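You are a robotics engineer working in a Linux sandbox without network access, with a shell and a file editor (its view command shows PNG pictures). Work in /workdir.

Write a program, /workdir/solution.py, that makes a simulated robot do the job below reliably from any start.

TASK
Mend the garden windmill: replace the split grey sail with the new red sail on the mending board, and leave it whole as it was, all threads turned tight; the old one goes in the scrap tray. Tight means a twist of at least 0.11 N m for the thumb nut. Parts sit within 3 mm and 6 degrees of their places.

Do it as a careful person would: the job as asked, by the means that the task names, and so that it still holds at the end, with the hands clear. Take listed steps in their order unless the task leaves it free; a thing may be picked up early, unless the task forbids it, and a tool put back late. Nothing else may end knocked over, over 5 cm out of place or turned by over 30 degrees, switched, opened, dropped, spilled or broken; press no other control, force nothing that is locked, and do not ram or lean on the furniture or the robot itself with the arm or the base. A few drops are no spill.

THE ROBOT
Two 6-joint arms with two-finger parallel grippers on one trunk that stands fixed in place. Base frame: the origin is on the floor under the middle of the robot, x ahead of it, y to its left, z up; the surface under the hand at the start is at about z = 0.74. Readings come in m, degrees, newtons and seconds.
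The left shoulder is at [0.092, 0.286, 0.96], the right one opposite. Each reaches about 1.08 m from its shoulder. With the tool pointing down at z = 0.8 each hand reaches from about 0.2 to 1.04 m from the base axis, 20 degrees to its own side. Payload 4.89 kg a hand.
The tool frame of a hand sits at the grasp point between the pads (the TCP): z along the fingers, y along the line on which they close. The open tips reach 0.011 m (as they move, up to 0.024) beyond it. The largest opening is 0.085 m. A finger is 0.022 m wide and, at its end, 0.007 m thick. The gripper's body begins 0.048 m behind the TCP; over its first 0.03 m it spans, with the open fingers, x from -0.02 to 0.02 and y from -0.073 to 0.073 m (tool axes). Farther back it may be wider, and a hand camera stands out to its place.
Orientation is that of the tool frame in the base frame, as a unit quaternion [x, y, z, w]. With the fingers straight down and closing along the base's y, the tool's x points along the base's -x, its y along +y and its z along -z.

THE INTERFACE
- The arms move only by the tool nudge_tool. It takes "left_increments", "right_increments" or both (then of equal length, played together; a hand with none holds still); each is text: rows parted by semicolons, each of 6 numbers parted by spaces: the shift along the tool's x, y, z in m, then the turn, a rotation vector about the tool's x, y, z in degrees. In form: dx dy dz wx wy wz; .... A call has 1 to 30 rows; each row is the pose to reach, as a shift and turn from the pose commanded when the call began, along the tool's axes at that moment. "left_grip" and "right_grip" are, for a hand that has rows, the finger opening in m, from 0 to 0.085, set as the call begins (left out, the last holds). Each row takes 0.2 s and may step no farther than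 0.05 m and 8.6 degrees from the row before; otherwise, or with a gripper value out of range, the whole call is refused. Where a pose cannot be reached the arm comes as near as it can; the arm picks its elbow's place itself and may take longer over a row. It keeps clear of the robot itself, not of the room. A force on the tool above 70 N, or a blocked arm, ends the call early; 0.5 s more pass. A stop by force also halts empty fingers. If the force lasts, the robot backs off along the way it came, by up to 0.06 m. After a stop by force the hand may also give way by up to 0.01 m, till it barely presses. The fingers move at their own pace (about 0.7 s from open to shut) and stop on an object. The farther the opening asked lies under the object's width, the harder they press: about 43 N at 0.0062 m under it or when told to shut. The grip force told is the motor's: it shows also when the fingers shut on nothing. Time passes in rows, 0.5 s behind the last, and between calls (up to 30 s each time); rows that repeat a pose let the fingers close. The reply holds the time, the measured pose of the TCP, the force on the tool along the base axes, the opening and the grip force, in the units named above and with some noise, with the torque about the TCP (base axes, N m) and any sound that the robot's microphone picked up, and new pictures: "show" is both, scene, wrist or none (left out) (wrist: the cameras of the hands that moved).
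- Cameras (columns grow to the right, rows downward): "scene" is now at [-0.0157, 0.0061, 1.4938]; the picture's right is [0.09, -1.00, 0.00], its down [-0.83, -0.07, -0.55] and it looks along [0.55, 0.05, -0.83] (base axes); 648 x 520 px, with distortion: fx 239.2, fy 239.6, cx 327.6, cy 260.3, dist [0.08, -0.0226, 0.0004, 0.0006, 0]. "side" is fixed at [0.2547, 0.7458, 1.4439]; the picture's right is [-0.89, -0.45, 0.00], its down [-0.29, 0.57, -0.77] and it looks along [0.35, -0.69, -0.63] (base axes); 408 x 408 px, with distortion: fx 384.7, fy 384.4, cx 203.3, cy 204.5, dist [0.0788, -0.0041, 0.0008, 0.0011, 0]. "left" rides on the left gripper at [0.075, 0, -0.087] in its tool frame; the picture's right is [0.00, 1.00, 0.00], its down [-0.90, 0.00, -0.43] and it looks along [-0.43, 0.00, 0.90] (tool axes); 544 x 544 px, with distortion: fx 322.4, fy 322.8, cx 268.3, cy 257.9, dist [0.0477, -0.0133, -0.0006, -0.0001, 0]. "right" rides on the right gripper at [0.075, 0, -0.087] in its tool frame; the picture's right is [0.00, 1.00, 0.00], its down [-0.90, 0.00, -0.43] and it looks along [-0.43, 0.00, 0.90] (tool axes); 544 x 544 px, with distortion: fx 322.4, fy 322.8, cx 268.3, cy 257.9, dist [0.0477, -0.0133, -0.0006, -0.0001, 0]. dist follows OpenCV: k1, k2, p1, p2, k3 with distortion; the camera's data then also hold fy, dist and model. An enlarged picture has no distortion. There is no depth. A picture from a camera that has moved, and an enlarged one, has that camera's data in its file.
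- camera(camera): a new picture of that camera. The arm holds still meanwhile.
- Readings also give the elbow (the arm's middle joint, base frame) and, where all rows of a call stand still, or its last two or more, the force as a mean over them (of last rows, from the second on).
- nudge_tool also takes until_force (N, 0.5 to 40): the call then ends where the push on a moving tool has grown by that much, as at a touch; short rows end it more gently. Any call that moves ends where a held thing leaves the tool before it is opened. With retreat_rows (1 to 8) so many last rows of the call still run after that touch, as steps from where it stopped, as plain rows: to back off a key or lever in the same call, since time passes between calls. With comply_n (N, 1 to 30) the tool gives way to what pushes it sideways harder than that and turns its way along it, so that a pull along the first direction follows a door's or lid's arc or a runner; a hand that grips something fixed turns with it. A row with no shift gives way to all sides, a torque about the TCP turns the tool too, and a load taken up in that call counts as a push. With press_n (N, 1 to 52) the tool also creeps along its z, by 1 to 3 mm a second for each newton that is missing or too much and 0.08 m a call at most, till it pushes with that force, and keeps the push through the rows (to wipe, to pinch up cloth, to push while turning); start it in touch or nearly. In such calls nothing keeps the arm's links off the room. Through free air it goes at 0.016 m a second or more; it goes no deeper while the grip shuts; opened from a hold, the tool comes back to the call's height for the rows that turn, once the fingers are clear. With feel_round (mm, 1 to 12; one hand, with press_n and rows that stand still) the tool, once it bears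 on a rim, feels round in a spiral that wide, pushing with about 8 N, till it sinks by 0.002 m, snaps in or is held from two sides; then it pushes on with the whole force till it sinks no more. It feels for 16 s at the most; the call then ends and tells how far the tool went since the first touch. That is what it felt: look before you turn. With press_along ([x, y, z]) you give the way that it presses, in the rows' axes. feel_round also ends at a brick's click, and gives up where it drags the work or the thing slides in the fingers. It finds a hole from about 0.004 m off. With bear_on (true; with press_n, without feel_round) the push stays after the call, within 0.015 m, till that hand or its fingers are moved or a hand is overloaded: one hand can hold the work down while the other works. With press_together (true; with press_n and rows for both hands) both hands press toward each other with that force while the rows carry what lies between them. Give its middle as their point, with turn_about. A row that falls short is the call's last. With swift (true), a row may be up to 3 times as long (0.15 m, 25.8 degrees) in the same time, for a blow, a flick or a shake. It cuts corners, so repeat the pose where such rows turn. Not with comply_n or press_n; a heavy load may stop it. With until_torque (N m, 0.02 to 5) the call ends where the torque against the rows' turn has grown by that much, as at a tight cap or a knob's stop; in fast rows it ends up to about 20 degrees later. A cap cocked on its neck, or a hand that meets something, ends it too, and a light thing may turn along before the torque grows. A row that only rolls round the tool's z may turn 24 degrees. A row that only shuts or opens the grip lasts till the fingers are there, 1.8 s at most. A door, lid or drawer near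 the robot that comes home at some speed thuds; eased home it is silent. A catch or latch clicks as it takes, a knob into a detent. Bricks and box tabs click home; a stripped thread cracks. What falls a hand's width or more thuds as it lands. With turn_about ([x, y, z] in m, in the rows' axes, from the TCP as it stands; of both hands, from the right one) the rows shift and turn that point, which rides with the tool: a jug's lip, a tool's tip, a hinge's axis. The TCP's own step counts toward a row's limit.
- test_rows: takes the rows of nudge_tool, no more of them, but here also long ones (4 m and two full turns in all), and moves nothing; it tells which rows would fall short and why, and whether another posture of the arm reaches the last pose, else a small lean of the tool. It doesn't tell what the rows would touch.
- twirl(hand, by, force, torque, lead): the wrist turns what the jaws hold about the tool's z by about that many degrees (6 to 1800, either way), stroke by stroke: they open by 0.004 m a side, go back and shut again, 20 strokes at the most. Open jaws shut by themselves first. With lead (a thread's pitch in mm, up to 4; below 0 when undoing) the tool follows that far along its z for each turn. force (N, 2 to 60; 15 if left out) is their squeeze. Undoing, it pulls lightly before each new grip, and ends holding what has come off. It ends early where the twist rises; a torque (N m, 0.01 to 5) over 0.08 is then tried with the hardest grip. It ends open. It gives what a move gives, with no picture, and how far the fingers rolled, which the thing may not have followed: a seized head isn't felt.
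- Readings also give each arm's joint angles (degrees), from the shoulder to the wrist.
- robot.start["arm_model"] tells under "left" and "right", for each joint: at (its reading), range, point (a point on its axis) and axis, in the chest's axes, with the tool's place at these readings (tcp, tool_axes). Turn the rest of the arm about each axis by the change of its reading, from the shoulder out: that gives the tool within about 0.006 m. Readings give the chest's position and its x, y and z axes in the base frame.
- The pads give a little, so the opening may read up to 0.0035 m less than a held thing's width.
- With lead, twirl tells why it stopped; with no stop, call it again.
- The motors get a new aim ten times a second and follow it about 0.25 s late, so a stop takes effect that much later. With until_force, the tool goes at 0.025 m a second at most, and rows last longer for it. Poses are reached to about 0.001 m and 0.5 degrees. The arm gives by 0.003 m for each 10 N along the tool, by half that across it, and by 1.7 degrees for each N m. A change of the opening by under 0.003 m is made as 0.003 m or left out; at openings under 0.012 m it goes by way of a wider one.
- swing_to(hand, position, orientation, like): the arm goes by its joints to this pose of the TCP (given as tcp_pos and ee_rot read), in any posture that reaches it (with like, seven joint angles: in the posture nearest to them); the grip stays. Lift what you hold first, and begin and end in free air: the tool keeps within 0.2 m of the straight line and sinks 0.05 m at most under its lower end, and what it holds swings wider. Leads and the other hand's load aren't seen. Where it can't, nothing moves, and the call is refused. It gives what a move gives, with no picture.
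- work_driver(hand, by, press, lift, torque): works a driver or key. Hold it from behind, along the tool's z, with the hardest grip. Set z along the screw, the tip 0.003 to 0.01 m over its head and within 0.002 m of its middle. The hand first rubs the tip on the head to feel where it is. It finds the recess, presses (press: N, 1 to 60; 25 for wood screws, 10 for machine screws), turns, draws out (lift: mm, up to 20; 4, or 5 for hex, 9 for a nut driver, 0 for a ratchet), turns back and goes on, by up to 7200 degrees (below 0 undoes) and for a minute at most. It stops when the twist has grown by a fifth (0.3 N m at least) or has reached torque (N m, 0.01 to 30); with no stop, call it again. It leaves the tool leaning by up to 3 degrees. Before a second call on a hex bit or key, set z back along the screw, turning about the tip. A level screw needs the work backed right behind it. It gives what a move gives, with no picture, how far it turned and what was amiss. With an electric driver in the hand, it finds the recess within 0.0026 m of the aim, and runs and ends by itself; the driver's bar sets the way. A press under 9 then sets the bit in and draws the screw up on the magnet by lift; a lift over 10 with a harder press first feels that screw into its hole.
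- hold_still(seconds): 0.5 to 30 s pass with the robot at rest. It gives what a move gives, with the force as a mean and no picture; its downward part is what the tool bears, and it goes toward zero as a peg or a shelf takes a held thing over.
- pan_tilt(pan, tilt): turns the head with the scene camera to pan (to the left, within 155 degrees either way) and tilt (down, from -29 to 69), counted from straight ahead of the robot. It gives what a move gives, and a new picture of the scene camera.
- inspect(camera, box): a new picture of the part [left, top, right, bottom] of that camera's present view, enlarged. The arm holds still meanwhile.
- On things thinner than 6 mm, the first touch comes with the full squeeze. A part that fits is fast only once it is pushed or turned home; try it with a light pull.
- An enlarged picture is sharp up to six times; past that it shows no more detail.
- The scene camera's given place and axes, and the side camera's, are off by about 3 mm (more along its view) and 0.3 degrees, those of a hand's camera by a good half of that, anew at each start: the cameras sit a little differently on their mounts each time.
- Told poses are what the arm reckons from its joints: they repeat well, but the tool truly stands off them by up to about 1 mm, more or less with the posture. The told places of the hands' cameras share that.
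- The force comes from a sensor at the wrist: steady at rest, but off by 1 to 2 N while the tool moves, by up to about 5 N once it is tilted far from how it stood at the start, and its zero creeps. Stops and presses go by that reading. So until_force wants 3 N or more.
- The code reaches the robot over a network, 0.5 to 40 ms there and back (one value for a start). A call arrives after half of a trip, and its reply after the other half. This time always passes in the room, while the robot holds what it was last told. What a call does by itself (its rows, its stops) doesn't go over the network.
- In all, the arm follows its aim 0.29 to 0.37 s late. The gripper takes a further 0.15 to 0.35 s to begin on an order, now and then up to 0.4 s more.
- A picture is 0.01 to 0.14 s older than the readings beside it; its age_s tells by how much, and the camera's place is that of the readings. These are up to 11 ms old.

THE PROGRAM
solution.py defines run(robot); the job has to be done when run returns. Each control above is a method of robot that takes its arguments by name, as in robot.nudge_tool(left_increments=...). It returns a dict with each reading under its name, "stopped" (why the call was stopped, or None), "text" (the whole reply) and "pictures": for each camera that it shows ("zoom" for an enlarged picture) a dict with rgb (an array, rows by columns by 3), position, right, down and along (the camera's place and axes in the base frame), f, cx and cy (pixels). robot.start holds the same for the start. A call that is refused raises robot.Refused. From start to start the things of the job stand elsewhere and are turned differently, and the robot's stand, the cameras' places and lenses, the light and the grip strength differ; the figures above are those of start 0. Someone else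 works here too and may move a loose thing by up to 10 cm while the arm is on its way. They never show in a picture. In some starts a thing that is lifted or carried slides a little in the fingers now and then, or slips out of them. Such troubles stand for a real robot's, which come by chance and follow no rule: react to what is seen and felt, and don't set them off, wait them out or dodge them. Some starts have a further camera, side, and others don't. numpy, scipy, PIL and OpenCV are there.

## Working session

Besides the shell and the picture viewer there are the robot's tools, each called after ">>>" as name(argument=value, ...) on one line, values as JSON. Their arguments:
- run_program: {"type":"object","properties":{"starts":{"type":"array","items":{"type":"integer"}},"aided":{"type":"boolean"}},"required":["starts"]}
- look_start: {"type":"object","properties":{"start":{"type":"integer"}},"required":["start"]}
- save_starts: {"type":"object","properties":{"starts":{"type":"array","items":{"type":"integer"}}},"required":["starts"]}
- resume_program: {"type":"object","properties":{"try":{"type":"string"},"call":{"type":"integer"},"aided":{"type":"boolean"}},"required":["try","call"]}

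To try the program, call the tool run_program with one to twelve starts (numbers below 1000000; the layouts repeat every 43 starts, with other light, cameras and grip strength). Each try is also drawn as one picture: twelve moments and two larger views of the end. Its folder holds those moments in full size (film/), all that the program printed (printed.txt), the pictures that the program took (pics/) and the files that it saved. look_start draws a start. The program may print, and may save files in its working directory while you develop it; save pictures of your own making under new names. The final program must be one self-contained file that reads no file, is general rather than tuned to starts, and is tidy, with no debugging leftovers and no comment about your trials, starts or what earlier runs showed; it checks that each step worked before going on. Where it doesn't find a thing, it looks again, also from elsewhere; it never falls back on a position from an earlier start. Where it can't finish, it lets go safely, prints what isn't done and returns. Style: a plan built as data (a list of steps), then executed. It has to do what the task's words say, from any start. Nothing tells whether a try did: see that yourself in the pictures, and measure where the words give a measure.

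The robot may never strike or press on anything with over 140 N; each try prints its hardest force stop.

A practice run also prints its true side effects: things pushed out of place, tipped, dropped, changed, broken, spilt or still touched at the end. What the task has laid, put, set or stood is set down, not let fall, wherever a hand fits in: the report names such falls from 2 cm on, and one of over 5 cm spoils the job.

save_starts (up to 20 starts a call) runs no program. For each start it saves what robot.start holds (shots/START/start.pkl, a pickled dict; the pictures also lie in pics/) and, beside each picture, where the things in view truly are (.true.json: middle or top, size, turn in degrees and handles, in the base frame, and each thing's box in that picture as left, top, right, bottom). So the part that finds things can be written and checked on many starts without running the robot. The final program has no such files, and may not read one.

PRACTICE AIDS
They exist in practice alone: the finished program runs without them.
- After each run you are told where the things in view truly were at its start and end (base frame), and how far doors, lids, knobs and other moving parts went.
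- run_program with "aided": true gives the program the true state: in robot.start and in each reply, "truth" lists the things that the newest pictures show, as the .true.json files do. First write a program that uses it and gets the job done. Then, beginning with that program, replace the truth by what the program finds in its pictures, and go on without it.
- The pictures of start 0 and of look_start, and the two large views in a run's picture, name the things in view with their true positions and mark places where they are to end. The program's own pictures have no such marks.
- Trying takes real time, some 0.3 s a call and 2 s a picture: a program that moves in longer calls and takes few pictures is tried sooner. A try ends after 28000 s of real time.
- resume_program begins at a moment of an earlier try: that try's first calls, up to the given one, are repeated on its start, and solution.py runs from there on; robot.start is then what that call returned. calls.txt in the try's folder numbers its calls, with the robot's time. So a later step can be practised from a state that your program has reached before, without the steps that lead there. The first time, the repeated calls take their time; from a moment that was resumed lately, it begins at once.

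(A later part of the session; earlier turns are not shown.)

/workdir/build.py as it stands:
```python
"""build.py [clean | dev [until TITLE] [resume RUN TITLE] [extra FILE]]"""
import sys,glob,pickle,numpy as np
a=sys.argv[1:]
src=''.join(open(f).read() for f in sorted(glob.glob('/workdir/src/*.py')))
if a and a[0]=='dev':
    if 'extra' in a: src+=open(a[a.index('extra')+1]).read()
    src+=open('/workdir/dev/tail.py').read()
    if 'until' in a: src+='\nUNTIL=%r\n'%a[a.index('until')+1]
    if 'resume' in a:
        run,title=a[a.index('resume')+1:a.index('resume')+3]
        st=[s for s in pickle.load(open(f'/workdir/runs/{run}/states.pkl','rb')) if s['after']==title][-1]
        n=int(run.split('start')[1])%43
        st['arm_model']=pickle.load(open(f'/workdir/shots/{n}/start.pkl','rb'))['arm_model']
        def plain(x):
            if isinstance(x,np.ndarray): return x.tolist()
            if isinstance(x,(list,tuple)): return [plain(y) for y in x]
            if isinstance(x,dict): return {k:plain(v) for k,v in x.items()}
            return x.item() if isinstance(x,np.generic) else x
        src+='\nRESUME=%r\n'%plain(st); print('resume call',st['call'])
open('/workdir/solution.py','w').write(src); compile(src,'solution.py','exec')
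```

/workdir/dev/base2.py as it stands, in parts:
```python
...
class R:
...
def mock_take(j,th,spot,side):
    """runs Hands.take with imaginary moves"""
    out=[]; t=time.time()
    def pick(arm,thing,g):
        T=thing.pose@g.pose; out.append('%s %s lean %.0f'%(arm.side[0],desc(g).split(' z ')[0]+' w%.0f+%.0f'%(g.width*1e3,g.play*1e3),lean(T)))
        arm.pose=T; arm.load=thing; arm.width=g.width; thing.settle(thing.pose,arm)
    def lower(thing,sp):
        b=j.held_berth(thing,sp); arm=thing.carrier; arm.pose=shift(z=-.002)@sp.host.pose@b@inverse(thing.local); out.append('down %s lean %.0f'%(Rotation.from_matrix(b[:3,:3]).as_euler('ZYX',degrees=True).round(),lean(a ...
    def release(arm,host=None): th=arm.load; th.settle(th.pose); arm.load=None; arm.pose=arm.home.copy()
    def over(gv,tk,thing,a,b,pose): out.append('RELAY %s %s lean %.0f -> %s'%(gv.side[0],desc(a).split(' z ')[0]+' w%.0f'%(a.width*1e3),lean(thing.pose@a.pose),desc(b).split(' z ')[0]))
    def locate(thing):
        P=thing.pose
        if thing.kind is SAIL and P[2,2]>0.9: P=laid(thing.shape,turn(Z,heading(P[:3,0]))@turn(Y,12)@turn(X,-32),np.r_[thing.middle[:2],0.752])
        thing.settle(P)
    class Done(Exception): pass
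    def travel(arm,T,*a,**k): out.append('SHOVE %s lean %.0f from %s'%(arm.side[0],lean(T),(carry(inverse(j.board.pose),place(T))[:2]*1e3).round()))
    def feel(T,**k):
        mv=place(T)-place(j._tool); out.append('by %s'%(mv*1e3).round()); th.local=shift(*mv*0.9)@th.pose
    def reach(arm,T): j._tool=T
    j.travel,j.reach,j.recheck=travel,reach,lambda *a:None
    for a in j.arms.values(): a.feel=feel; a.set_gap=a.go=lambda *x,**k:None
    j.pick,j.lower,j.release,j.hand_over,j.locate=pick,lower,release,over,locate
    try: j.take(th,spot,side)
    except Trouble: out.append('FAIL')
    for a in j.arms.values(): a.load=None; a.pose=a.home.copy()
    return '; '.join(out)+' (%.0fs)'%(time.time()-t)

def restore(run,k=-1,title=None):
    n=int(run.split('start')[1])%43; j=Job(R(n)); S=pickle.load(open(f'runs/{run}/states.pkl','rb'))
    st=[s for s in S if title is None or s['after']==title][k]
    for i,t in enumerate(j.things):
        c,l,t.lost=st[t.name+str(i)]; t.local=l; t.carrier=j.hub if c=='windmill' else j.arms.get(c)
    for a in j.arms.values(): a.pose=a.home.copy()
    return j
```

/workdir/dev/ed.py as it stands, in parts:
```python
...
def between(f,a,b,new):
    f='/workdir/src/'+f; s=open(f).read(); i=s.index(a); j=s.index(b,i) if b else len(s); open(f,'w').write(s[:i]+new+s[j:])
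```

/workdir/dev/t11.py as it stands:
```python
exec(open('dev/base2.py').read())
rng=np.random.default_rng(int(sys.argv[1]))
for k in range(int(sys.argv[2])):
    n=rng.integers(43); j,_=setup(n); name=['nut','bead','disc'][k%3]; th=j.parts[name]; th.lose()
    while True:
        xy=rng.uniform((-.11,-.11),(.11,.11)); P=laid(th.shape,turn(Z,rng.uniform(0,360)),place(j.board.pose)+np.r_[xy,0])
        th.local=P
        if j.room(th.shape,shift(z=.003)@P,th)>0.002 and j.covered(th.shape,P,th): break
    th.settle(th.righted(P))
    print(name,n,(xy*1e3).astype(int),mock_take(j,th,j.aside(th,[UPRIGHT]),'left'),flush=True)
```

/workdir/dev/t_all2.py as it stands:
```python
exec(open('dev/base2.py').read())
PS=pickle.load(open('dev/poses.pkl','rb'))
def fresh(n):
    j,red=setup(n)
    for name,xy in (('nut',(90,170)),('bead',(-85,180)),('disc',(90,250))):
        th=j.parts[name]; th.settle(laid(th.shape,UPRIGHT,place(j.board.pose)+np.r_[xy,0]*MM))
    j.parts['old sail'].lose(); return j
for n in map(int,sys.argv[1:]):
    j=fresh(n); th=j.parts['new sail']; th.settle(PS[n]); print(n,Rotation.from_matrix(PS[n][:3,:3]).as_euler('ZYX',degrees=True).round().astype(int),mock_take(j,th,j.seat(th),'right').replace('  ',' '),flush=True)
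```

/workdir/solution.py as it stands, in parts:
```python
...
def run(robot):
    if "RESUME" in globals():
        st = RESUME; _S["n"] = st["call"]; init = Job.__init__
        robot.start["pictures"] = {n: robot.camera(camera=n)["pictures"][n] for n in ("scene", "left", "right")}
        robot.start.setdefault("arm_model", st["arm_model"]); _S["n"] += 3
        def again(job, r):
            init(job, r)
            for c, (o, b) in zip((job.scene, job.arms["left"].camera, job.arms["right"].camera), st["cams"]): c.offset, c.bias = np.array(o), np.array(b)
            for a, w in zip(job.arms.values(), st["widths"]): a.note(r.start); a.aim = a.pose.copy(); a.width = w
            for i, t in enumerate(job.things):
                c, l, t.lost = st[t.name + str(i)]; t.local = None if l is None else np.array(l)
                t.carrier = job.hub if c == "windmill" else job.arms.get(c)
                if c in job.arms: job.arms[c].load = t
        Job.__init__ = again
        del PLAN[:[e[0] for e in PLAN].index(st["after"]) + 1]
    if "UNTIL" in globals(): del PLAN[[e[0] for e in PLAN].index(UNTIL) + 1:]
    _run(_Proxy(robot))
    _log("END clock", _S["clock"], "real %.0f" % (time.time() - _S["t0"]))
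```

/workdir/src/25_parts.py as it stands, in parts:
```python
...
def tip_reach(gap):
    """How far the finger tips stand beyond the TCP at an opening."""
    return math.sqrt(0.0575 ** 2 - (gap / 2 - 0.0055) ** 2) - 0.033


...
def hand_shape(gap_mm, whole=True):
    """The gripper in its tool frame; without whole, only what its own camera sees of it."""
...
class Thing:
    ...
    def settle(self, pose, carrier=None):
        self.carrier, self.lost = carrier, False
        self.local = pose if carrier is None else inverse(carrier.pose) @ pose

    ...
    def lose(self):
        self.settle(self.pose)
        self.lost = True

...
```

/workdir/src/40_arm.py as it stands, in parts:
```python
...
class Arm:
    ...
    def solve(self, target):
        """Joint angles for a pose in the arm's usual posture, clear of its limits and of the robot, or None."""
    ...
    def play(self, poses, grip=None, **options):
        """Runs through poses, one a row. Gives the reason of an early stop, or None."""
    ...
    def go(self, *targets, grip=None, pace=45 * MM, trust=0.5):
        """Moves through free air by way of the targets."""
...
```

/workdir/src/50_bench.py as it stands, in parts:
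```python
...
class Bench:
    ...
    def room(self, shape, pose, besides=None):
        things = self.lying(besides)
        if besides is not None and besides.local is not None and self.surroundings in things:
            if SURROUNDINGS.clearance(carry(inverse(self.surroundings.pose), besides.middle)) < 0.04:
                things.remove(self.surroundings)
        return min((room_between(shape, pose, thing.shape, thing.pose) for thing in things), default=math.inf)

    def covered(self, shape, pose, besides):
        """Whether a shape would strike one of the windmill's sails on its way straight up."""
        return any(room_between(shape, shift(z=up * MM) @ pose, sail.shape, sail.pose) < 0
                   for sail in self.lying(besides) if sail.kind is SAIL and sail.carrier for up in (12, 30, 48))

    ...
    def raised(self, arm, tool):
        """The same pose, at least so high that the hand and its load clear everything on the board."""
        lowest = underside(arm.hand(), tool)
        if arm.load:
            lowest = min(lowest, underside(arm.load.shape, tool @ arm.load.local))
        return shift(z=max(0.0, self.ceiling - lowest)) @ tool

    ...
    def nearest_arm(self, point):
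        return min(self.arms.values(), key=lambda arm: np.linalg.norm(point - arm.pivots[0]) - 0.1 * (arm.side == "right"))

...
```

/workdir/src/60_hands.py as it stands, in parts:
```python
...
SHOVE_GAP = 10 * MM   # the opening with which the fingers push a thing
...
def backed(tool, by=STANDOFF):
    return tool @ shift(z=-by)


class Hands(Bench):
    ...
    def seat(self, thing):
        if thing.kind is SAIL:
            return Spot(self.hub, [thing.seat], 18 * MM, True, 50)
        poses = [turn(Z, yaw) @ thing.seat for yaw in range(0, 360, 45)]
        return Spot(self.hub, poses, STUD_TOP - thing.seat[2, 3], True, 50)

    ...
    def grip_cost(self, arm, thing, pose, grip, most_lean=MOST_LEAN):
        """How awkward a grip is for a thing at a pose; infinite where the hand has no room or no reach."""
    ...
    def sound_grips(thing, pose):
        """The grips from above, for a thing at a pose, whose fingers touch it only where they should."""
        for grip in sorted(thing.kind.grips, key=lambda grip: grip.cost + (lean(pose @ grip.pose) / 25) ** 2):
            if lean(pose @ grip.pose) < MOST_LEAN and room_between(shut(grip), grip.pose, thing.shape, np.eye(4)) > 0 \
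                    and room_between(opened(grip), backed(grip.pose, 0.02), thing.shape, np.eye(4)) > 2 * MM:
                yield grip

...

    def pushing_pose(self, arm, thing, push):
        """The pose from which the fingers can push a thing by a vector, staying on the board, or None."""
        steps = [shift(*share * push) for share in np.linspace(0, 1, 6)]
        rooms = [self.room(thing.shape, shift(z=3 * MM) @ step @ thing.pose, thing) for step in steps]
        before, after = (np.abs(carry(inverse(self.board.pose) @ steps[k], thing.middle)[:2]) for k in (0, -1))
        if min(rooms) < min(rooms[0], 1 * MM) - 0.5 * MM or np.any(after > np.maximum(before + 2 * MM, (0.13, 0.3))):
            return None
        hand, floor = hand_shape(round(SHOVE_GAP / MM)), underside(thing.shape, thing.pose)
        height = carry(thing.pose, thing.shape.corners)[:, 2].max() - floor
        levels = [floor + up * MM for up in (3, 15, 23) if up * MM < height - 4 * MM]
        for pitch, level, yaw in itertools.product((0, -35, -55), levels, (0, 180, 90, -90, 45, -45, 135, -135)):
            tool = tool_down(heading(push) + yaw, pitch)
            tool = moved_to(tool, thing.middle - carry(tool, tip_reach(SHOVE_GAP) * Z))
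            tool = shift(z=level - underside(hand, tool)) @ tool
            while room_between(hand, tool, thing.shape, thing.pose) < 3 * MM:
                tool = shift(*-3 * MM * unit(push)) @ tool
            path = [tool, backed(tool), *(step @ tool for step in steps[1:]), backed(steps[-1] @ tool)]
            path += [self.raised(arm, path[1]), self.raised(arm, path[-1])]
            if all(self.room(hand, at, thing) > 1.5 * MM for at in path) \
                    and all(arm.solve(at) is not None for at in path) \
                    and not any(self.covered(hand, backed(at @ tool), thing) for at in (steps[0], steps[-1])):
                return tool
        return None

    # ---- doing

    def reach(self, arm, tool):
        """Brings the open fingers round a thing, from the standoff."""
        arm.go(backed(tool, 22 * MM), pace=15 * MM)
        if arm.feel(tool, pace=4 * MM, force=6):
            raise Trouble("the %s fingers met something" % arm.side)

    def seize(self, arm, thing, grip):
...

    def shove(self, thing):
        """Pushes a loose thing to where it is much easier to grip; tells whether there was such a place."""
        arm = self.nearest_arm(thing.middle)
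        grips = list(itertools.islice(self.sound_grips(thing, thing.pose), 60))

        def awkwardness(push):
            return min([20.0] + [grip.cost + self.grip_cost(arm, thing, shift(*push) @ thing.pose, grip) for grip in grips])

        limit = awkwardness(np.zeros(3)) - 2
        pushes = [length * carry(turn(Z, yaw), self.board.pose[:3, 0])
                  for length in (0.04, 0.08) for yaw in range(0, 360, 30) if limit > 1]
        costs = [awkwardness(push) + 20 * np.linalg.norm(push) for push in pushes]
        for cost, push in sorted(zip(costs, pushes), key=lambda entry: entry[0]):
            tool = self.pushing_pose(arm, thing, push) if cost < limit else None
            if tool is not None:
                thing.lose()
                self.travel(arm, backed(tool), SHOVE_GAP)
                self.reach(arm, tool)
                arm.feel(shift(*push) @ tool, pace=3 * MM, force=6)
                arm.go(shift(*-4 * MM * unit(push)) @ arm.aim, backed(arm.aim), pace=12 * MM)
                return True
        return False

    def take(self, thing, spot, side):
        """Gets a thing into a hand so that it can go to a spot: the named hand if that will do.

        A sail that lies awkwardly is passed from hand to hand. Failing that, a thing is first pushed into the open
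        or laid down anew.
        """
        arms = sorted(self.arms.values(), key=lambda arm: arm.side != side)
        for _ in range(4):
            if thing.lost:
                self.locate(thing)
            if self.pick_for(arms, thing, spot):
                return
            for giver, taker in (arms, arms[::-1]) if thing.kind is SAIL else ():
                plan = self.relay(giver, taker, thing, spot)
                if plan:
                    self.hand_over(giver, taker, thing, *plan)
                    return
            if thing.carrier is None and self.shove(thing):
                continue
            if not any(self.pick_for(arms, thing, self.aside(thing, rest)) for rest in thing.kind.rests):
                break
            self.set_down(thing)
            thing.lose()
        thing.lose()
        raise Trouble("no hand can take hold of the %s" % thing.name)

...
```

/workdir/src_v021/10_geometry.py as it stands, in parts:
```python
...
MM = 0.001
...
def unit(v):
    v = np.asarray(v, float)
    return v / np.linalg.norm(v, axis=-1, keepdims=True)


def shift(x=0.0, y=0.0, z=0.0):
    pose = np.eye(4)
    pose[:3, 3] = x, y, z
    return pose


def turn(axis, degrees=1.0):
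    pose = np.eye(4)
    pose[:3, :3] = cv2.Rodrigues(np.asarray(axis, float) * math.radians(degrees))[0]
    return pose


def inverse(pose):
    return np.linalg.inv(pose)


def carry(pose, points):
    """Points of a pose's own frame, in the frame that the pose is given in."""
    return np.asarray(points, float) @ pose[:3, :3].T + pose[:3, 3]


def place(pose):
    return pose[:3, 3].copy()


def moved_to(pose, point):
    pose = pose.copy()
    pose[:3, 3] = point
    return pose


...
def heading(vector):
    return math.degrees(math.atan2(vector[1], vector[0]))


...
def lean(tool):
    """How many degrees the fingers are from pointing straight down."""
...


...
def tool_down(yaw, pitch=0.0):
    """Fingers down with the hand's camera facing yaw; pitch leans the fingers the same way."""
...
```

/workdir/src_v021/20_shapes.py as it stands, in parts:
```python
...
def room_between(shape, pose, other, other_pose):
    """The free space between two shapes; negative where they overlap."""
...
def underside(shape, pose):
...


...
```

>>> run_program(starts=[88,89,105,91,96,98], aided=true)

```text
start 88: the program ran to its end; ended at 734 s after 353 calls; force stops 0; side effects: none; picture: runs/024_start88/film.png
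truly, at the start (base frame, m): windmill hub middle [0.66, 0.02, 0.8], turned -45.0 degrees; white sail middle [0.71, -0.031, 0.81], turned -45.0 degrees; red sail middle [0.71, 0.07, 0.81], turned 45.0 degrees; white sail middle [0.61, 0.07, 0.81], turned 135.0 degrees; red sail middle [0.523, -0.276, 0.756], turned -175.0 degrees; yellow face disc middle [0.66, 0.02, 0.831], turned -90.0 degrees; green spacer bead middle [0.66, 0.02, 0.844], turned -90.0 degrees; thumb nut middle [0.66, 0.02, 0.86], turned -90.0 degrees; split grey sail middle [0.61, -0.031, 0.81], turned -135.0 degrees; scrap tray inside top [0.75, -0.225, 0.756], turned -90.0 degrees; scrap tray middle [0.75, -0.225, 0.766], turned -90.0 degrees; windmill stake middle [0.66, 0.165, 0.806], turned -90.0 degrees; purple t-shirt middle [0.615, -0.526, 0.766], its own corners (two of the hem, then the upper outer ends) [[0.527, -0.479, 0.742], [0.643, -0.597, 0.742], [0.662, -0.575, 0.756], [0.593, -0.452, 0.741]], the middle of its top edge [0.722, -0.591, 0.748], 20% lying open; mending board middle [0.67, 0.02, 0.758], turned -90.0 degrees
truly, at the end (base frame, m): windmill hub middle [0.659, 0.02, 0.8], turned -47.0 degrees; white sail middle [0.708, -0.032, 0.811], turned -47.0 degrees; red sail middle [0.711, 0.069, 0.81], turned 43.0 degrees; white sail middle [0.61, 0.072, 0.81], turned 133.0 degrees; red sail middle [0.607, -0.029, 0.81], turned -137.0 degrees; yellow face disc middle [0.659, 0.02, 0.831], turned 155.0 degrees; green spacer bead middle [0.659, 0.02, 0.844], turned -73.0 degrees; thumb nut middle [0.659, 0.02, 0.86], turned 140.0 degrees; split grey sail middle [0.75, -0.225, 0.765], turned -90.0 degrees; scrap tray inside top [0.75, -0.225, 0.756], turned -90.0 degrees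; purple t-shirt middle [0.615, -0.526, 0.766], its own corners (two of the hem, then the upper outer ends) [[0.527, -0.479, 0.742], [0.643, -0.597, 0.742], [0.662, -0.575, 0.756], [0.593, -0.452, 0.741]], the middle of its top edge [0.722, -0.591, 0.748], 20% lying open
drop green bead
set the green bead aside: the green bead has left the fingers
drop new red sail
fit the new sail: the new red sail has left the fingers
drop yellow disc
put the yellow disc back: the yellow disc has left the fingers
start the thumb nut on its thread: the thumb nut is no longer where it was
The windmill is mended.

start 89: the program ran to its end; ended at 703 s after 347 calls; force stops 0; side effects: none; picture: runs/024_start89/film.png
truly, at the start (base frame, m): windmill hub middle [0.66, 0.12, 0.8], turned -45.0 degrees; white sail middle [0.71, 0.069, 0.81], turned -45.0 degrees; red sail middle [0.71, 0.17, 0.81], turned 45.0 degrees; white sail middle [0.61, 0.17, 0.81], turned 135.0 degrees; red sail middle [0.606, -0.188, 0.761], turned -177.0 degrees; yellow face disc middle [0.66, 0.12, 0.831], turned -90.0 degrees; green spacer bead middle [0.66, 0.12, 0.844], turned -90.0 degrees; thumb nut middle [0.66, 0.12, 0.86], turned -90.0 degrees; split grey sail middle [0.61, 0.069, 0.81], turned -135.0 degrees; scrap tray inside top [0.687, -0.088, 0.756], turned -1.0 degrees; windmill stake middle [0.66, 0.265, 0.806], turned -90.0 degrees; mending board middle [0.67, 0.12, 0.758], turned -90.0 degrees; scrap tray middle [0.687, -0.088, 0.766], turned -1.0 degrees; purple t-shirt middle [0.615, -0.426, 0.766], its own corners (two of the hem, then the upper outer ends) [[0.527, -0.379, 0.742], [0.643, -0.497, 0.742], [0.662, -0.475, 0.756], [0.593, -0.352, 0.741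]], the middle of its top edge [0.722, -0.491, 0.748], 20% lying open
truly, at the end (base frame, m): windmill hub middle [0.661, 0.121, 0.8], turned -47.0 degrees; white sail middle [0.71, 0.069, 0.81], turned -47.0 degrees; red sail middle [0.714, 0.169, 0.81], turned 43.0 degrees; white sail middle [0.612, 0.173, 0.81], turned 133.0 degrees; red sail middle [0.609, 0.072, 0.81], turned -137.0 degrees; yellow face disc middle [0.661, 0.12, 0.831], turned -138.0 degrees; green spacer bead middle [0.661, 0.12, 0.844], turned -104.0 degrees; thumb nut middle [0.661, 0.121, 0.86], turned 141.0 degrees; split grey sail middle [0.686, -0.089, 0.765], turned 179.0 degrees; scrap tray inside top [0.687, -0.088, 0.756], turned -1.0 degrees; purple t-shirt middle [0.615, -0.426, 0.766], its own corners (two of the hem, then the upper outer ends) [[0.527, -0.379, 0.742], [0.643, -0.497, 0.742], [0.662, -0.475, 0.756], [0.593, -0.352, 0.741]], the middle of its top edge [0.722, -0.491, 0.748], 20% lying open; yellow duster middle [0.603, -0.715, 0.757], its own corners [[0.62, -0.717, 0.741], [0.581, -0.818, 0.747], [0.624, -0.767, 0.782], [0.643, -0.609, 0.741]], 29% lying open
drop green bead
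set the green bead aside: the green bead has left the fingers
drop green bead
put the green bead back: the green bead has left the fingers
drop thumb nut
start the thumb nut on its thread: the thumb nut has left the fingers
The windmill is mended.

start 105: the program ran to its end; ended at 683 s after 343 calls; force stops 0; side effects: none; picture: runs/024_start105/film.png
truly, at the start (base frame, m): windmill hub middle [0.61, 0.02, 0.8], turned -45.0 degrees; white sail middle [0.66, -0.031, 0.81], turned -45.0 degrees; red sail middle [0.66, 0.07, 0.81], turned 45.0 degrees; white sail middle [0.56, 0.07, 0.81], turned 135.0 degrees; red sail middle [0.53, -0.292, 0.759], turned -47.0 degrees; yellow face disc middle [0.61, 0.02, 0.831], turned -90.0 degrees; green spacer bead middle [0.61, 0.02, 0.844], turned -90.0 degrees; thumb nut middle [0.61, 0.02, 0.86], turned -90.0 degrees; split grey sail middle [0.56, -0.031, 0.81], turned -135.0 degrees; scrap tray inside top [0.7, -0.225, 0.756], turned -90.0 degrees; scrap tray middle [0.7, -0.225, 0.766], turned -90.0 degrees; windmill stake middle [0.61, 0.165, 0.806], turned -90.0 degrees; purple t-shirt middle [0.565, -0.526, 0.766], its own corners (two of the hem, then the upper outer ends) [[0.477, -0.479, 0.742], [0.593, -0.597, 0.742], [0.612, -0.575, 0.756], [0.543, -0.452, 0.741]], the middle of its top edge [0.672, -0.591, 0.748], 20% lying open; mending board middle [0.62, 0.02, 0.758], turned -90.0 degrees; folded purple t-shirt middle [0.861, -0.533, 0.771], turned -89.0 degrees; folded purple t-shirt middle [0.859, -0.541, 0.75], turned -91.0 degrees
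truly, at the end (base frame, m): windmill hub middle [0.611, 0.023, 0.8], turned -45.0 degrees; white sail middle [0.662, -0.027, 0.811], turned -45.0 degrees; red sail middle [0.661, 0.074, 0.81], turned 45.0 degrees; white sail middle [0.561, 0.073, 0.811], turned 135.0 degrees; red sail middle [0.561, -0.028, 0.81], turned -135.0 degrees; yellow face disc middle [0.611, 0.023, 0.831], turned -94.0 degrees; green spacer bead middle [0.611, 0.023, 0.844], turned -128.0 degrees; thumb nut middle [0.611, 0.022, 0.86], turned 144.0 degrees; split grey sail middle [0.7, -0.225, 0.765], turned -90.0 degrees; scrap tray inside top [0.7, -0.225, 0.756], turned -90.0 degrees; purple t-shirt middle [0.565, -0.526, 0.766], its own corners (two of the hem, then the upper outer ends) [[0.477, -0.479, 0.742], [0.593, -0.597, 0.742], [0.612, -0.575, 0.756], [0.543, -0.452, 0.741]], the middle of its top edge [0.672, -0.591, 0.748], 20% lying open
drop yellow disc
set the yellow disc aside: the yellow disc has left the fingers
drop split grey sail
put the split sail in the scrap tray: the split grey sail has left the fingers
drop yellow disc
put the yellow disc back: the yellow disc has left the fingers
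The windmill is mended.

start 91: the program ran to its end; ended at 650 s after 274 calls; force stops 0; side effects: none; picture: runs/024_start91/film.png
truly, at the start (base frame, m): windmill hub middle [0.56, 0.17, 0.8], turned -45.0 degrees; white sail middle [0.61, 0.119, 0.81], turned -45.0 degrees; red sail middle [0.61, 0.22, 0.81], turned 45.0 degrees; white sail middle [0.51, 0.22, 0.81], turned 135.0 degrees; red sail middle [0.505, -0.147, 0.758], turned -120.0 degrees; yellow face disc middle [0.56, 0.17, 0.831], turned -90.0 degrees; green spacer bead middle [0.56, 0.17, 0.844], turned -90.0 degrees; thumb nut middle [0.56, 0.17, 0.86], turned -90.0 degrees; split grey sail middle [0.51, 0.119, 0.81], turned -135.0 degrees; scrap tray inside top [0.65, -0.075, 0.756], turned -90.0 degrees; scrap tray middle [0.65, -0.075, 0.766], turned -90.0 degrees; windmill stake middle [0.56, 0.315, 0.806], turned -90.0 degrees; folded purple t-shirt middle [0.811, -0.383, 0.771], turned -89.0 degrees; purple t-shirt middle [0.515, -0.376, 0.766], its own corners (two of the hem, then the upper outer ends) [[0.427, -0.329, 0.742], [0.543, -0.447, 0.742], [0.562, -0.425, 0.756], [0.493, -0.302, 0.741]], the middle of its top edge [0.622, -0.441, 0.748], 20% lying open; folded purple t-shirt middle [0.809, -0.391, 0.75], turned -91.0 degrees; mending board middle [0.57, 0.17, 0.758], turned -90.0 degrees
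truly, at the end (base frame, m): windmill hub middle [0.56, 0.17, 0.8], turned -46.0 degrees; white sail middle [0.609, 0.119, 0.81], turned -46.0 degrees; red sail middle [0.611, 0.22, 0.81], turned 44.0 degrees; white sail middle [0.51, 0.221, 0.811], turned 134.0 degrees; red sail middle [0.509, 0.12, 0.81], turned -136.0 degrees; yellow face disc middle [0.574, 0.096, 0.758], turned -19.0 degrees; green spacer bead middle [0.65, 0.339, 0.759], turned -137.0 degrees; thumb nut middle [0.475, 0.35, 0.76], turned 45.0 degrees; split grey sail middle [0.649, -0.078, 0.765], turned -90.0 degrees; scrap tray inside top [0.65, -0.075, 0.756], turned -90.0 degrees; purple t-shirt middle [0.515, -0.376, 0.766], its own corners (two of the hem, then the upper outer ends) [[0.427, -0.329, 0.742], [0.543, -0.447, 0.742], [0.562, -0.425, 0.756], [0.493, -0.302, 0.741]], the middle of its top edge [0.622, -0.441, 0.748], 20% lying open; yellow duster middle [0.503, -0.665, 0.757], its own corners [[0.52, -0.667, 0.741], [0.481, -0.768, 0.747], [0.524, -0.717, 0.782], [0.543, -0.559, 0.741]], 29% lying open; windmill stake middle [0.56, 0.315, 0.806], turned -90.0 degrees
drop thumb nut
set the thumb nut aside: the thumb nut has left the fingers
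drop new red sail
fit the new sail: the new red sail has left the fingers
drop yellow disc
put the yellow disc back: the yellow disc has left the fingers
put the yellow disc back: no hand can take hold of the yellow disc
put the yellow disc back: no hand can take hold of the yellow disc
put the yellow disc back: no hand can take hold of the yellow disc
put the yellow disc back: no hand can take hold of the yellow disc
Not done: put the yellow disc back; put the green bead back; start the thumb nut on its thread; turn the thumb nut tight; see that the windmill is whole; see that the split sail lies in the tray; clear the hands

start 96: the program ran to its end; ended at 723 s after 349 calls; force stops 0; side effects: none; picture: runs/024_start96/film.png
truly, at the start (base frame, m): windmill hub middle [0.71, 0.07, 0.8], turned -45.0 degrees; white sail middle [0.76, 0.019, 0.81], turned -45.0 degrees; red sail middle [0.76, 0.12, 0.81], turned 45.0 degrees; white sail middle [0.66, 0.12, 0.81], turned 135.0 degrees; red sail middle [0.572, -0.198, 0.758], turned 134.0 degrees; yellow face disc middle [0.71, 0.07, 0.831], turned -90.0 degrees; green spacer bead middle [0.71, 0.07, 0.844], turned -90.0 degrees; thumb nut middle [0.71, 0.07, 0.86], turned -90.0 degrees; split grey sail middle [0.66, 0.019, 0.81], turned -135.0 degrees; scrap tray inside top [0.76, -0.095, 0.756], turned -121.0 degrees; windmill stake middle [0.71, 0.215, 0.806], turned -90.0 degrees; scrap tray middle [0.76, -0.095, 0.766], turned -121.0 degrees
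truly, at the end (base frame, m): windmill hub middle [0.711, 0.072, 0.8], turned -46.0 degrees; white sail middle [0.76, 0.02, 0.81], turned -46.0 degrees; red sail middle [0.762, 0.121, 0.81], turned 44.0 degrees; white sail middle [0.662, 0.123, 0.81], turned 134.0 degrees; red sail middle [0.66, 0.022, 0.81], turned -136.0 degrees; yellow face disc middle [0.711, 0.071, 0.831], turned -95.0 degrees; green spacer bead middle [0.711, 0.071, 0.844], turned 158.0 degrees; thumb nut middle [0.711, 0.071, 0.86], turned -173.0 degrees; split grey sail middle [0.761, -0.096, 0.765], turned -120.0 degrees; scrap tray inside top [0.76, -0.095, 0.756], turned -121.0 degrees; purple t-shirt middle [0.665, -0.476, 0.766], its own corners (two of the hem, then the upper outer ends) [[0.577, -0.429, 0.742], [0.693, -0.547, 0.742], [0.712, -0.525, 0.756], [0.643, -0.402, 0.741]], the middle of its top edge [0.772, -0.541, 0.748], 20% lying open
drop green bead
set the green bead aside: the green bead has left the fingers
drop yellow disc
set the yellow disc aside: the yellow disc has left the fingers
drop yellow disc
put the yellow disc back: the yellow disc has left the fingers
The windmill is mended.

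start 98: the program ran to its end; ended at 689 s after 345 calls; force stops 0; side effects: mill split was dropped, not set down; picture: runs/024_start98/film.png
truly, at the start (base frame, m): windmill hub middle [0.51, 0.07, 0.8], turned -45.0 degrees; white sail middle [0.56, 0.019, 0.81], turned -45.0 degrees; red sail middle [0.56, 0.12, 0.81], turned 45.0 degrees; white sail middle [0.46, 0.12, 0.81], turned 135.0 degrees; red sail middle [0.396, -0.203, 0.761], turned -56.0 degrees; yellow face disc middle [0.51, 0.07, 0.831], turned -90.0 degrees; green spacer bead middle [0.51, 0.07, 0.844], turned -90.0 degrees; thumb nut middle [0.51, 0.07, 0.86], turned -90.0 degrees; split grey sail middle [0.46, 0.019, 0.81], turned -135.0 degrees; scrap tray inside top [0.574, -0.115, 0.756], turned -6.0 degrees; scrap tray middle [0.574, -0.115, 0.766], turned -6.0 degrees; windmill stake middle [0.51, 0.215, 0.806], turned -90.0 degrees; windmill leaflet middle [0.816, 0.075, 0.873], turned -84.0 degrees; mending board middle [0.52, 0.07, 0.758], turned -90.0 degrees; purple t-shirt middle [0.465, -0.476, 0.766], its own corners (two of the hem, then the upper outer ends) [[0.377, -0.429, 0.742], [0.493, -0.547, 0.742], [0.512, -0.525, 0.756], [0.443, -0.402, 0.741]], the middle of its top edge [0.572, -0.541, 0.748], 20% lying open
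truly, at the end (base frame, m): windmill hub middle [0.509, 0.07, 0.8], turned -46.0 degrees; white sail middle [0.559, 0.02, 0.811], turned -46.0 degrees; red sail middle [0.56, 0.12, 0.81], turned 44.0 degrees; white sail middle [0.459, 0.121, 0.81], turned 134.0 degrees; red sail middle [0.458, 0.021, 0.81], turned -136.0 degrees; yellow face disc middle [0.509, 0.07, 0.831], turned -138.0 degrees; green spacer bead middle [0.509, 0.07, 0.844], turned -138.0 degrees; thumb nut middle [0.509, 0.07, 0.86], turned -175.0 degrees; split grey sail middle [0.573, -0.116, 0.765], turned 174.0 degrees; scrap tray inside top [0.574, -0.115, 0.756], turned -6.0 degrees; purple t-shirt middle [0.465, -0.476, 0.766], its own corners (two of the hem, then the upper outer ends) [[0.377, -0.429, 0.742], [0.493, -0.547, 0.742], [0.512, -0.525, 0.756], [0.443, -0.402, 0.741]], the middle of its top edge [0.572, -0.541, 0.748], 20% lying open; folded purple t-shirt middle [0.761, -0.483, 0.771], turned -89.0 degrees; yellow duster middle [0.453, -0.765, 0.757], its own corners [[0.47, -0.767, 0.741], [0.431, -0.868, 0.747], [0.474, -0.817, 0.782], [0.493, -0.659, 0.741]], 29% lying open; folded purple t-shirt middle [0.759, -0.491, 0.75], turned -91.0 degrees
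drop thumb nut
set the thumb nut aside: the thumb nut has left the fingers
drop split grey sail
put the split sail in the scrap tray: the split grey sail has left the fingers
drop yellow disc
put the yellow disc back: the yellow disc has left the fingers
The windmill is mended.
```

```bash
cd /workdir && awk '/STEP put the split/{p=1} /STEP fit the new/{p=0} p' runs/024_start98/log.txt | grep -v "agree" | cut -c1-210 | sed -n 14,70p; ls runs/024_start98 | grep -v fit_; grep -h "SET split grey sail <- confirm" runs/024_start105/log.txt | cut -c1-150
```

```text
  #144 t288 nudge r r5  p [475.6  33.4 841.7] f [ 0.14 -0.41 -0.25] mz -0.01 g 18.0 j6 -10.2  
  #145 t290 nudge r r5  p [475.7  33.2 847.7] f [ 0.49 -0.37 -0.18] mz 0.0 g 18.0 j6 -10.2  
  #146 t292 nudge r r7  p [475.4  33.2 876.5] f [ 0.3 -0.6 -0.5] mz -0.01 g 18.0 j6 -10.2  
    SET split grey sail <- see_held [460.53  19.43 850.4 ] [-134.8    0.4   -1.1] err [-0.47  1.43 -1.6 ] d [ 0.14 -0.5  -0.28] inhand [-29.75  -0.45  25.67] [   1.7    1.6 -179.9]
  #148 t294 nudge r r6  p [547.3 -87.9 957.6] f [-0.1  0.4 -0.6] mz -0.02 g 18.0 j6 1.0  
  #149 t295 nudge r r3 {'grip': 0.026} p [ 587.5 -157.4  975.7] f [ 0.3  0.2 -0.7] mz 0.02 g 26.0 j6 7.2  [('heard', 'thud')]
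  #150 t297 nudge r r3 {'grip': 0.0115} p [ 587.5 -157.3  975.7] f [ 0.25  0.13 -0.27] mz 0.03 g 11.2 j6 7.2  
FORCED DROP split grey sail [ 588.02 -154.89  975.86]
    SET split grey sail <- lose [ 568.35 -158.46  947.78] [-173.     5.4    0.4] err [ 24.35 -40.46 182.78] d [0. 0. 0.] 
TROUBLE Trouble('the split grey sail has left the fingers') 
  #151 t298 hold_ r r1 {'seconds': 0.5} p [ 587.5 -157.4  975.7] f [ 0.25  0.13 -0.3 ] mz 0.02 g 11.2 j6 7.2  
  #152 t299 hold_ r r1 {'seconds': 0.5} p [ 587.5 -157.4  975.7] f [ 0.25  0.13 -0.32] mz 0.02 g 11.2 j6 7.2  
  #153 t301 nudge r r3 {'grip': 0.024} p [ 587.5 -157.4  975.7] f [ 0.23  0.12 -0.33] mz 0.02 g 23.9 j6 7.2  
  #154 t302 nudge r r4  p [ 585.6 -157.3 1005.2] f [ 0.3 -0.3 -0.1] mz 0.02 g 23.9 j6 7.2  
STEP put the split sail in the scrap tray call 154 clock 302.2 real 347
  #155 t305 nudge r r11  p [ 469.5 -482.3 1079.7] f [ 0.4 -0.3  0.3] mz 0.01 g 23.9 j6 -27.6  
  #157 t314 nudge r r14 {'grip': 0.085} p [ 530.4 -109.1  869.1] f [ 0.2 -0.6  0.4] mz 0.01 g 85.3 j6 47.7  
  #159 t319 nudge r r21 {'grip': 0.085} p [ 542.6 -133.4  868.7] f [ 0.  -0.4  0.3] mz 0.0 g 85.3 j6 -75.2  
    SET split grey sail <- confirm [ 544.16 -117.56  764.27] [141.5  11.8 -15.7] err [ 0.16  0.44 -0.73] d [ -35.64    3.07 -177.82] 
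  #161 t328 nudge r r23 {'grip': 0.03} p [ 551.6 -149.   836.6] f [0.  0.5 0.4] mz -0.01 g 30.4 j6 45.0  
    SET split grey sail <- recheck [ 544.43 -117.13  764.27] [141.4  11.8 -15.7] err [ 0.43  0.87 -0.73] d [0.2  0.33 0.  ] 
    SET split grey sail <- lose [ 544.43 -117.13  764.27] [141.4  11.8 -15.7] err [ 0.43  0.87 -0.73] d [0. 0. 0.] 
  #163 t329 nudge r r3  p [ 553.8 -143.8  814.1] f [-0.5 -0.2  0.3] mz 0.01 g 30.4 j6 46.1  
  #164 t331 nudge r r6 {'until_force': 6} p [ 556.3 -138.2  792.3] f [ 0.3 -0.3 -0.1] mz 0.03 g 30.4 j6 46.7  
  #165 t333 nudge r r3 {'grip': 0.0115} p [ 556.3 -138.2  792.5] f [ 0.07 -0.27  0.14] mz 0.02 g 18.0 j6 46.7  
    SET split grey sail <- seize [ 544.29 -117.18  764.07] [141.2  11.7 -15.7] err [ 1.29  2.82 -1.93] d [-0.22 -0.16 -0.28] inhand [-30.53   0.    17.42] [-23.5   0.  178.5]
  #166 t334 nudge r r2  p [ 556.3 -138.2  792.5] f [-0.02 -0.3  -0.05] mz 0.0 g 18.0 j6 46.7  
  #167 t337 nudge r r9  p [ 556.2 -138.4  832.3] f [-0.3 -0.2 -0.5] mz 0.0 g 18.0 j6 46.7  
    SET split grey sail <- see_held [ 543.32 -118.23  804.35] [141.3  12.4 -16.4] err [ 0.32  1.77 -0.65] d [-0.9  -0.68  1.15] inhand [-30.12  -0.73  16.05] [  24.5    1.  -177.9]
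  #169 t340 nudge r r10  p [ 622.8 -220.5  989.8] f [-0.1 -0.6  0. ] mz -0.01 g 18.0 j6 12.4  
    SET scrap tray <- recheck [ 573.29 -114.16  765.28] [174.   0.   0.] err [-0.71  0.84 -0.72] d [-1.27  0.69  0.  ] 
  #171 t342 nudge r r8  p [ 597.4 -117.2  834.8] f [ 0.3 -1.1  0.2] mz -0.02 g 18.0 j6 21.7  
    SET split grey sail <- see_held [ 573.2  -113.91  808.16] [174.2   7.    0.6] err [ 0.2   1.09 -0.84] d [-0.77 -0.43 -0.35] inhand [-29.47  -1.24  16.5 ] [  24.2    0.  -178.1]
  #173 t343 nudge r r3  p [ 597.6 -118.1  825.6] f [ 0.4 -0.9  0.7] mz 0.0 g 18.0 j6 21.4  
  #174 t347 nudge r r20 {'until_force': 4.0} p [ 597.9 -118.2  794.6] f [ 0.1 -0.9  0.9] mz 0.01 g 18.0 j6 21.4 STOP 15 (right hand): touch 
    SET split grey sail <- release [ 573.71 -114.73  767.96] [174.2   7.    0.1] err [-0.29  1.27 -1.04] d [0. 0. 0.] 
  #175 t348 nudge r r3 {'grip': 0.024} p [ 597.9 -118.3  794.6] f [-0.12 -0.73  0.58] mz 0.01 g 23.9 j6 21.4  
  #176 t350 nudge r r7  p [ 604.1 -118.8  838.9] f [ 0.6 -0.6 -0.3] mz 0.0 g 23.9 j6 21.2  
  #177 t352 nudge r r4 {'grip': 0.085} p [ 604.1 -119.   918.5] f [ 0.3 -1.  -0.2] mz -0.01 g 85.3 j6 21.2  
    SET scrap tray <- recheck [ 574.04 -115.48  765.28] [174.1   0.    0. ] err [ 0.04 -0.48 -0.72] d [ 0.74 -1.31  0.  ] 
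    SET split grey sail <- measure [ 573.16 -114.98  765.36] [174.3  11.7 -14.5] err [0.16 1.02 0.36] d [-1.22 -0.09  1.59] 
calls.txt
film
film.png
log.txt
pics
printed.txt
solution.py
states.pkl
    SET split grey sail <- confirm [ 605.56 -131.83  761.49] [-121.7   12.1  -15.5] err [-0.44  0.17  0.49] d [  29.98    4.08 -177.38] 
```

```bash
cd /workdir && cat > /tmp/p5.py <<'EOF'
exec(open('/workdir/dev/ed.py').read())
between('60_hands.py','''    def pushing_pose(self''','''    # ---- doing''','''    def slides_freely(self, thing, push):
        """Whether a thing can slide by a vector without meeting anything or leaving the board."""
        rooms = [self.room(thing.shape, shift(*share * push + 3 * MM * Z) @ thing.pose, thing)
                 for share in np.linspace(0, 1, 6)]
        before, after = np.abs(carry(inverse(self.board.pose), [thing.middle, thing.middle + push])[:, :2])
        return min(rooms) > min(rooms[0], 1 * MM) - 0.5 * MM and np.all(after < np.maximum(before + 2 * MM, (0.13, 0.3)))

    def pushing_pose(self, arm, thing, push, from_top):
        """The pose from which the fingers can slide a thing by a vector, from behind it or pressing on it, or None."""
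        hand, floor = hand_shape(round(SHOVE_GAP / MM)), underside(thing.shape, thing.pose)
        height = carry(thing.pose, thing.shape.corners)[:, 2].max() - floor
        levels = [floor + up * MM for up in (3, 15, 23) if up * MM < height - 4 * MM]
        point, away, margin = thing.middle, -3 * MM * unit(push), 3 * MM
        if from_top:
            levels, point, away, margin = levels[-1:], point + 0.12 * thing.shape.size * unit(push), 1 * MM * Z, 0
        for pitch, level, yaw in itertools.product((0, -35, -55), levels, (0, 180, 90, -90, 45, -45, 135, -135)):
            tool = tool_down(heading(push) + yaw, pitch)
            tool = moved_to(tool, point - carry(tool, tip_reach(SHOVE_GAP) * Z))
            tool = shift(z=level - underside(hand, tool)) @ tool
            while room_between(hand, tool, thing.shape, thing.pose) < margin:
                tool = shift(*away) @ tool
            ends = [backed(tool), backed(shift(*push) @ tool)]
            path = [shift(*share * push) @ tool for share in np.linspace(0, 1, 6)]
            path += ends + [self.raised(arm, end) for end in ends]
            if all(self.room(hand, at, thing) > 1.5 * MM for at in path) \\
                    and all(arm.solve(at) is not None for at in path) \\
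                    and not any(self.covered(hand, end, thing) for end in ends):
                return tool
        return None

''')
between('60_hands.py','''    def shove(self''','''    def take(self''','''    def slide(self, arm, thing, tool, push, from_top):
        thing.lose()
        self.travel(arm, backed(tool), SHOVE_GAP)
        if from_top:
            arm.feel(backed(tool, -6 * MM), pace=3 * MM)
            arm.play([shift(z=-1 * MM) @ arm.aim] * 2)
        else:
            self.reach(arm, tool)
        arm.feel(shift(*push) @ arm.aim, pace=3 * MM, force=14 if from_top else 6)
        arm.go(shift(*4 * MM * (Z if from_top else -unit(push))) @ arm.aim, backed(arm.aim), pace=12 * MM)

    def shove(self, thing):
        """Slides a loose thing to where it is much easier to grip; tells whether there was such a place."""
        arm = self.nearest_arm(thing.middle)
        grips = list(itertools.islice(self.sound_grips(thing, thing.pose), 60))

        def awkwardness(push):
            pose = shift(*push) @ thing.pose
            return min([20.0] + [grip.cost + self.grip_cost(arm, thing, pose, grip) for grip in grips])

        limit = awkwardness(np.zeros(3)) - 2
        pushes = [length * carry(turn(Z, yaw), self.board.pose[:3, 0])
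                  for length in (0.04, 0.08) for yaw in range(0, 360, 30) if limit > 1]
        choices = [(awkwardness(push) + 20 * np.linalg.norm(push), push)
                   for push in pushes if self.slides_freely(thing, push)]
        for from_top, (cost, push) in itertools.product((False, True), sorted(choices, key=lambda entry: entry[0])):
            tool = self.pushing_pose(arm, thing, push, from_top) if cost < limit else None
            if tool is not None:
                self.slide(arm, thing, tool, push, from_top)
                return True
        return False

''')
s=open('/workdir/dev/base2.py').read()
s=s.replace("    j.travel,j.reach,j.recheck=travel,reach,lambda *a:None","""    def slide(arm,thing,T,push,top):
        out.append('%s %s lean %.0f by %s'%('DRAG' if top else 'PUSH',arm.side[0],lean(T),(push*1e3).round())); thing.lose(); th.local=shift(*push*0.9)@th.pose
    j.slide=slide
    j.travel,j.reach,j.recheck=travel,reach,lambda *a:None""")
open('/workdir/dev/base2.py','w').write(s)
EOF
python3 /tmp/p5.py; python3 build.py; cat > /tmp/t14.py <<'EOF'
exec(open('dev/base2.py').read())
for run in ('023_start95','024_start91'):
    j=restore(run,1,"put the yellow disc back"); th=j.parts['disc']; th.settle(th.pose); print(mock_take(j,th,j.seat(th),'left'),flush=True)
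EOF
(python3 /tmp/t14.py; python3 dev/t_all2.py 41; python3 dev/t11.py 1 9) > /tmp/a.txt & python3 dev/t11.py 2 9 > /tmp/b.txt; wait; cat /tmp/a.txt /tmp/b.txt | cut -c1-220; grep "^41" /tmp/plan_after.txt
```

```text
DRAG r lean 35 by [-20. -35.   0.]; l tip [ 0. -0.  3.] w54+12 lean 1 (12s)
DRAG l lean 35 by [ -0. -40.  -0.]; l tip [0. 0. 3.] w54+12 lean 1 (15s)
41 [-30  12 -32] PUSH r lean 0 by [-35. -20.  0.]; r tip [31. 0. 1.] w18+12 lean 31 (11s)
nut 20 [ 63 -43] FAIL (23s)
bead 22 [-52  55] FAIL (26s)
disc 21 [105 101] PUSH l lean 0 by [ 20. -35.   0.]; l tip [0. 0. 3.] w54+12 lean 0 (15s)
nut 20 [40 63] DRAG l lean 55 by [69. 40.  0.]; PUSH l lean 35 by [ 20. -35.   0.]; l tip [ 0. -0.  4.] w30+12 lean 0 (30s)
bead 23 [79 82] PUSH l lean 35 by [40.  0.  0.]; l tip [-0. -1.  9.] w22+12 lean 15 (16s)
disc 34 [-62  30] DRAG r lean 55 by [-35.  20.   0.]; l tip [-0.  0.  5.] w54+12 lean 15 (14s)
nut 42 [ 59 -63] FAIL (31s)
bead 41 [-56 -53] DRAG r lean 55 by [ -0. -80.   0.]; l tip [-0.  0.  3.] w22+12 lean 0 (17s)
disc 38 [64 57] DRAG l lean 55 by [ 0. 80.  0.]; l tip [-0.  0.  5.] w54+12 lean 15 (14s)
nut 36 [-44  69] DRAG r lean 35 by [-40.  69.   0.]; l tip [0. 0. 4.] w30+12 lean 0 (16s)
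bead 11 [-68 -33] DRAG r lean 35 by [-40.   0.   0.]; l tip [ 0. -0.  3.] w22+12 lean 0 (18s)
disc 29 [-87 -65] PUSH r lean 55 by [-35.  20.   0.]; PUSH r lean 0 by [ 0. 40.  0.]; l tip [0. 0. 2.] w54+12 lean 0 (27s)
nut 38 [-62 -87] PUSH r lean 55 by [ 35. -20.   0.]; l tip [ 0. -0.  4.] w30+12 lean 0 (19s)
bead 22 [-72 -70] DRAG r lean 55 by [-35. -20.   0.]; PUSH r lean 55 by [-20. -35.   0.]; l tip [0. 0. 3.] w22+12 lean 0 (25s)
disc 30 [ -85 -105] PUSH r lean 35 by [-40.   0.   0.]; l tip [-0.  0.  3.] w54+12 lean 0 (14s)
nut 16 [93 62] FAIL (24s)
bead 4 [-85 -97] PUSH r lean 35 by [-40.   0.   0.]; l tip [-0. -0.  3.] w22+12 lean 0 (16s)
disc 15 [-77 -63] PUSH r lean 55 by [-20.  35.   0.]; PUSH l lean 55 by [-20.  35.   0.]; l tip [ 0. -0.  3.] w54+12 lean 0 (26s)
41 [-30  12 -32] SHOVE r lean 0 from [ -24. -243.]; by [-35. -20.  0.]; r tip [31. 0. 1.] w18+12 lean 31 (23s)
```

```bash
cd /workdir && python3 build.py dev until "put the yellow disc back" resume 024_start91 "put the yellow disc back" && sed -i 's/del PLAN\[:\[e\[0\] for e in PLAN\].index(st\["after"\]) + 1\]/del PLAN[:[e[0] for e in PLAN].index(st["after"])]/' solution.py && grep -n 'del PLAN' solution.py
```

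```text
resume call 273
1821:        del PLAN[:[e[0] for e in PLAN].index(st["after"])]
1822:    if "UNTIL" in globals(): del PLAN[[e[0] for e in PLAN].index(UNTIL) + 1:]
```

>>> resume_program(try="024_start91", call=273, aided=true)

```text
start 91: the program ran to its end; ended at 1337 s after 269 calls; force stops 0; side effects: none; picture: runs/025_start91/film.png
truly, at the start (base frame, m): windmill hub middle [0.56, 0.17, 0.8], turned -45.0 degrees; white sail middle [0.61, 0.119, 0.81], turned -45.0 degrees; red sail middle [0.61, 0.22, 0.81], turned 45.0 degrees; white sail middle [0.51, 0.22, 0.81], turned 135.0 degrees; red sail middle [0.505, -0.147, 0.758], turned -120.0 degrees; yellow face disc middle [0.56, 0.17, 0.831], turned -90.0 degrees; green spacer bead middle [0.56, 0.17, 0.844], turned -90.0 degrees; thumb nut middle [0.56, 0.17, 0.86], turned -90.0 degrees; split grey sail middle [0.51, 0.119, 0.81], turned -135.0 degrees; scrap tray inside top [0.65, -0.075, 0.756], turned -90.0 degrees; scrap tray middle [0.65, -0.075, 0.766], turned -90.0 degrees; windmill stake middle [0.56, 0.315, 0.806], turned -90.0 degrees; folded purple t-shirt middle [0.811, -0.383, 0.771], turned -89.0 degrees; purple t-shirt middle [0.515, -0.376, 0.766], its own corners (two of the hem, then the upper outer ends) [[0.427, -0.329, 0.742], [0.543, -0.447, 0.742], [0.562, -0.425, 0.756], [0.493, -0.302, 0.741]], the middle of its top edge [0.622, -0.441, 0.748], 20% lying open; folded purple t-shirt middle [0.809, -0.391, 0.75], turned -91.0 degrees; mending board middle [0.57, 0.17, 0.758], turned -90.0 degrees
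truly, at the end (base frame, m): windmill hub middle [0.561, 0.17, 0.8], turned -46.0 degrees; white sail middle [0.61, 0.119, 0.811], turned -46.0 degrees; red sail middle [0.612, 0.219, 0.81], turned 44.0 degrees; white sail middle [0.511, 0.221, 0.81], turned 134.0 degrees; red sail middle [0.51, 0.12, 0.81], turned -136.0 degrees; yellow face disc middle [0.561, 0.169, 0.831], turned -2.0 degrees; green spacer bead middle [0.65, 0.339, 0.759], turned -137.0 degrees; thumb nut middle [0.475, 0.35, 0.76], turned 45.0 degrees; split grey sail middle [0.649, -0.078, 0.765], turned -90.0 degrees; scrap tray inside top [0.65, -0.075, 0.756], turned -90.0 degrees; mending board middle [0.57, 0.17, 0.758], turned -90.0 degrees; windmill stake middle [0.56, 0.314, 0.806], turned -90.0 degrees; scrap tray middle [0.65, -0.075, 0.766], turned -90.0 degrees; windmill leaflet middle [0.861, 0.199, 0.873], turned -94.0 degrees; purple t-shirt middle [0.515, -0.376, 0.766], its own corners (two of the hem, then the upper outer ends) [[0.427, -0.329, 0.742], [0.543, -0.447, 0.742], [0.562, -0.425, 0.756], [0.493, -0.302, 0.741]], the middle of its top edge [0.622, -0.441, 0.748], 20% lying open; yellow duster middle [0.503, -0.665, 0.757], its own corners [[0.52, -0.667, 0.741], [0.481, -0.768, 0.747], [0.524, -0.717, 0.782], [0.543, -0.559, 0.741]], 29% lying open
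put the yellow disc back: the yellow disc is not to be seen
put the yellow disc back: the yellow disc is not to be seen
put the yellow disc back: the yellow disc is not to be seen
The windmill is mended.
```

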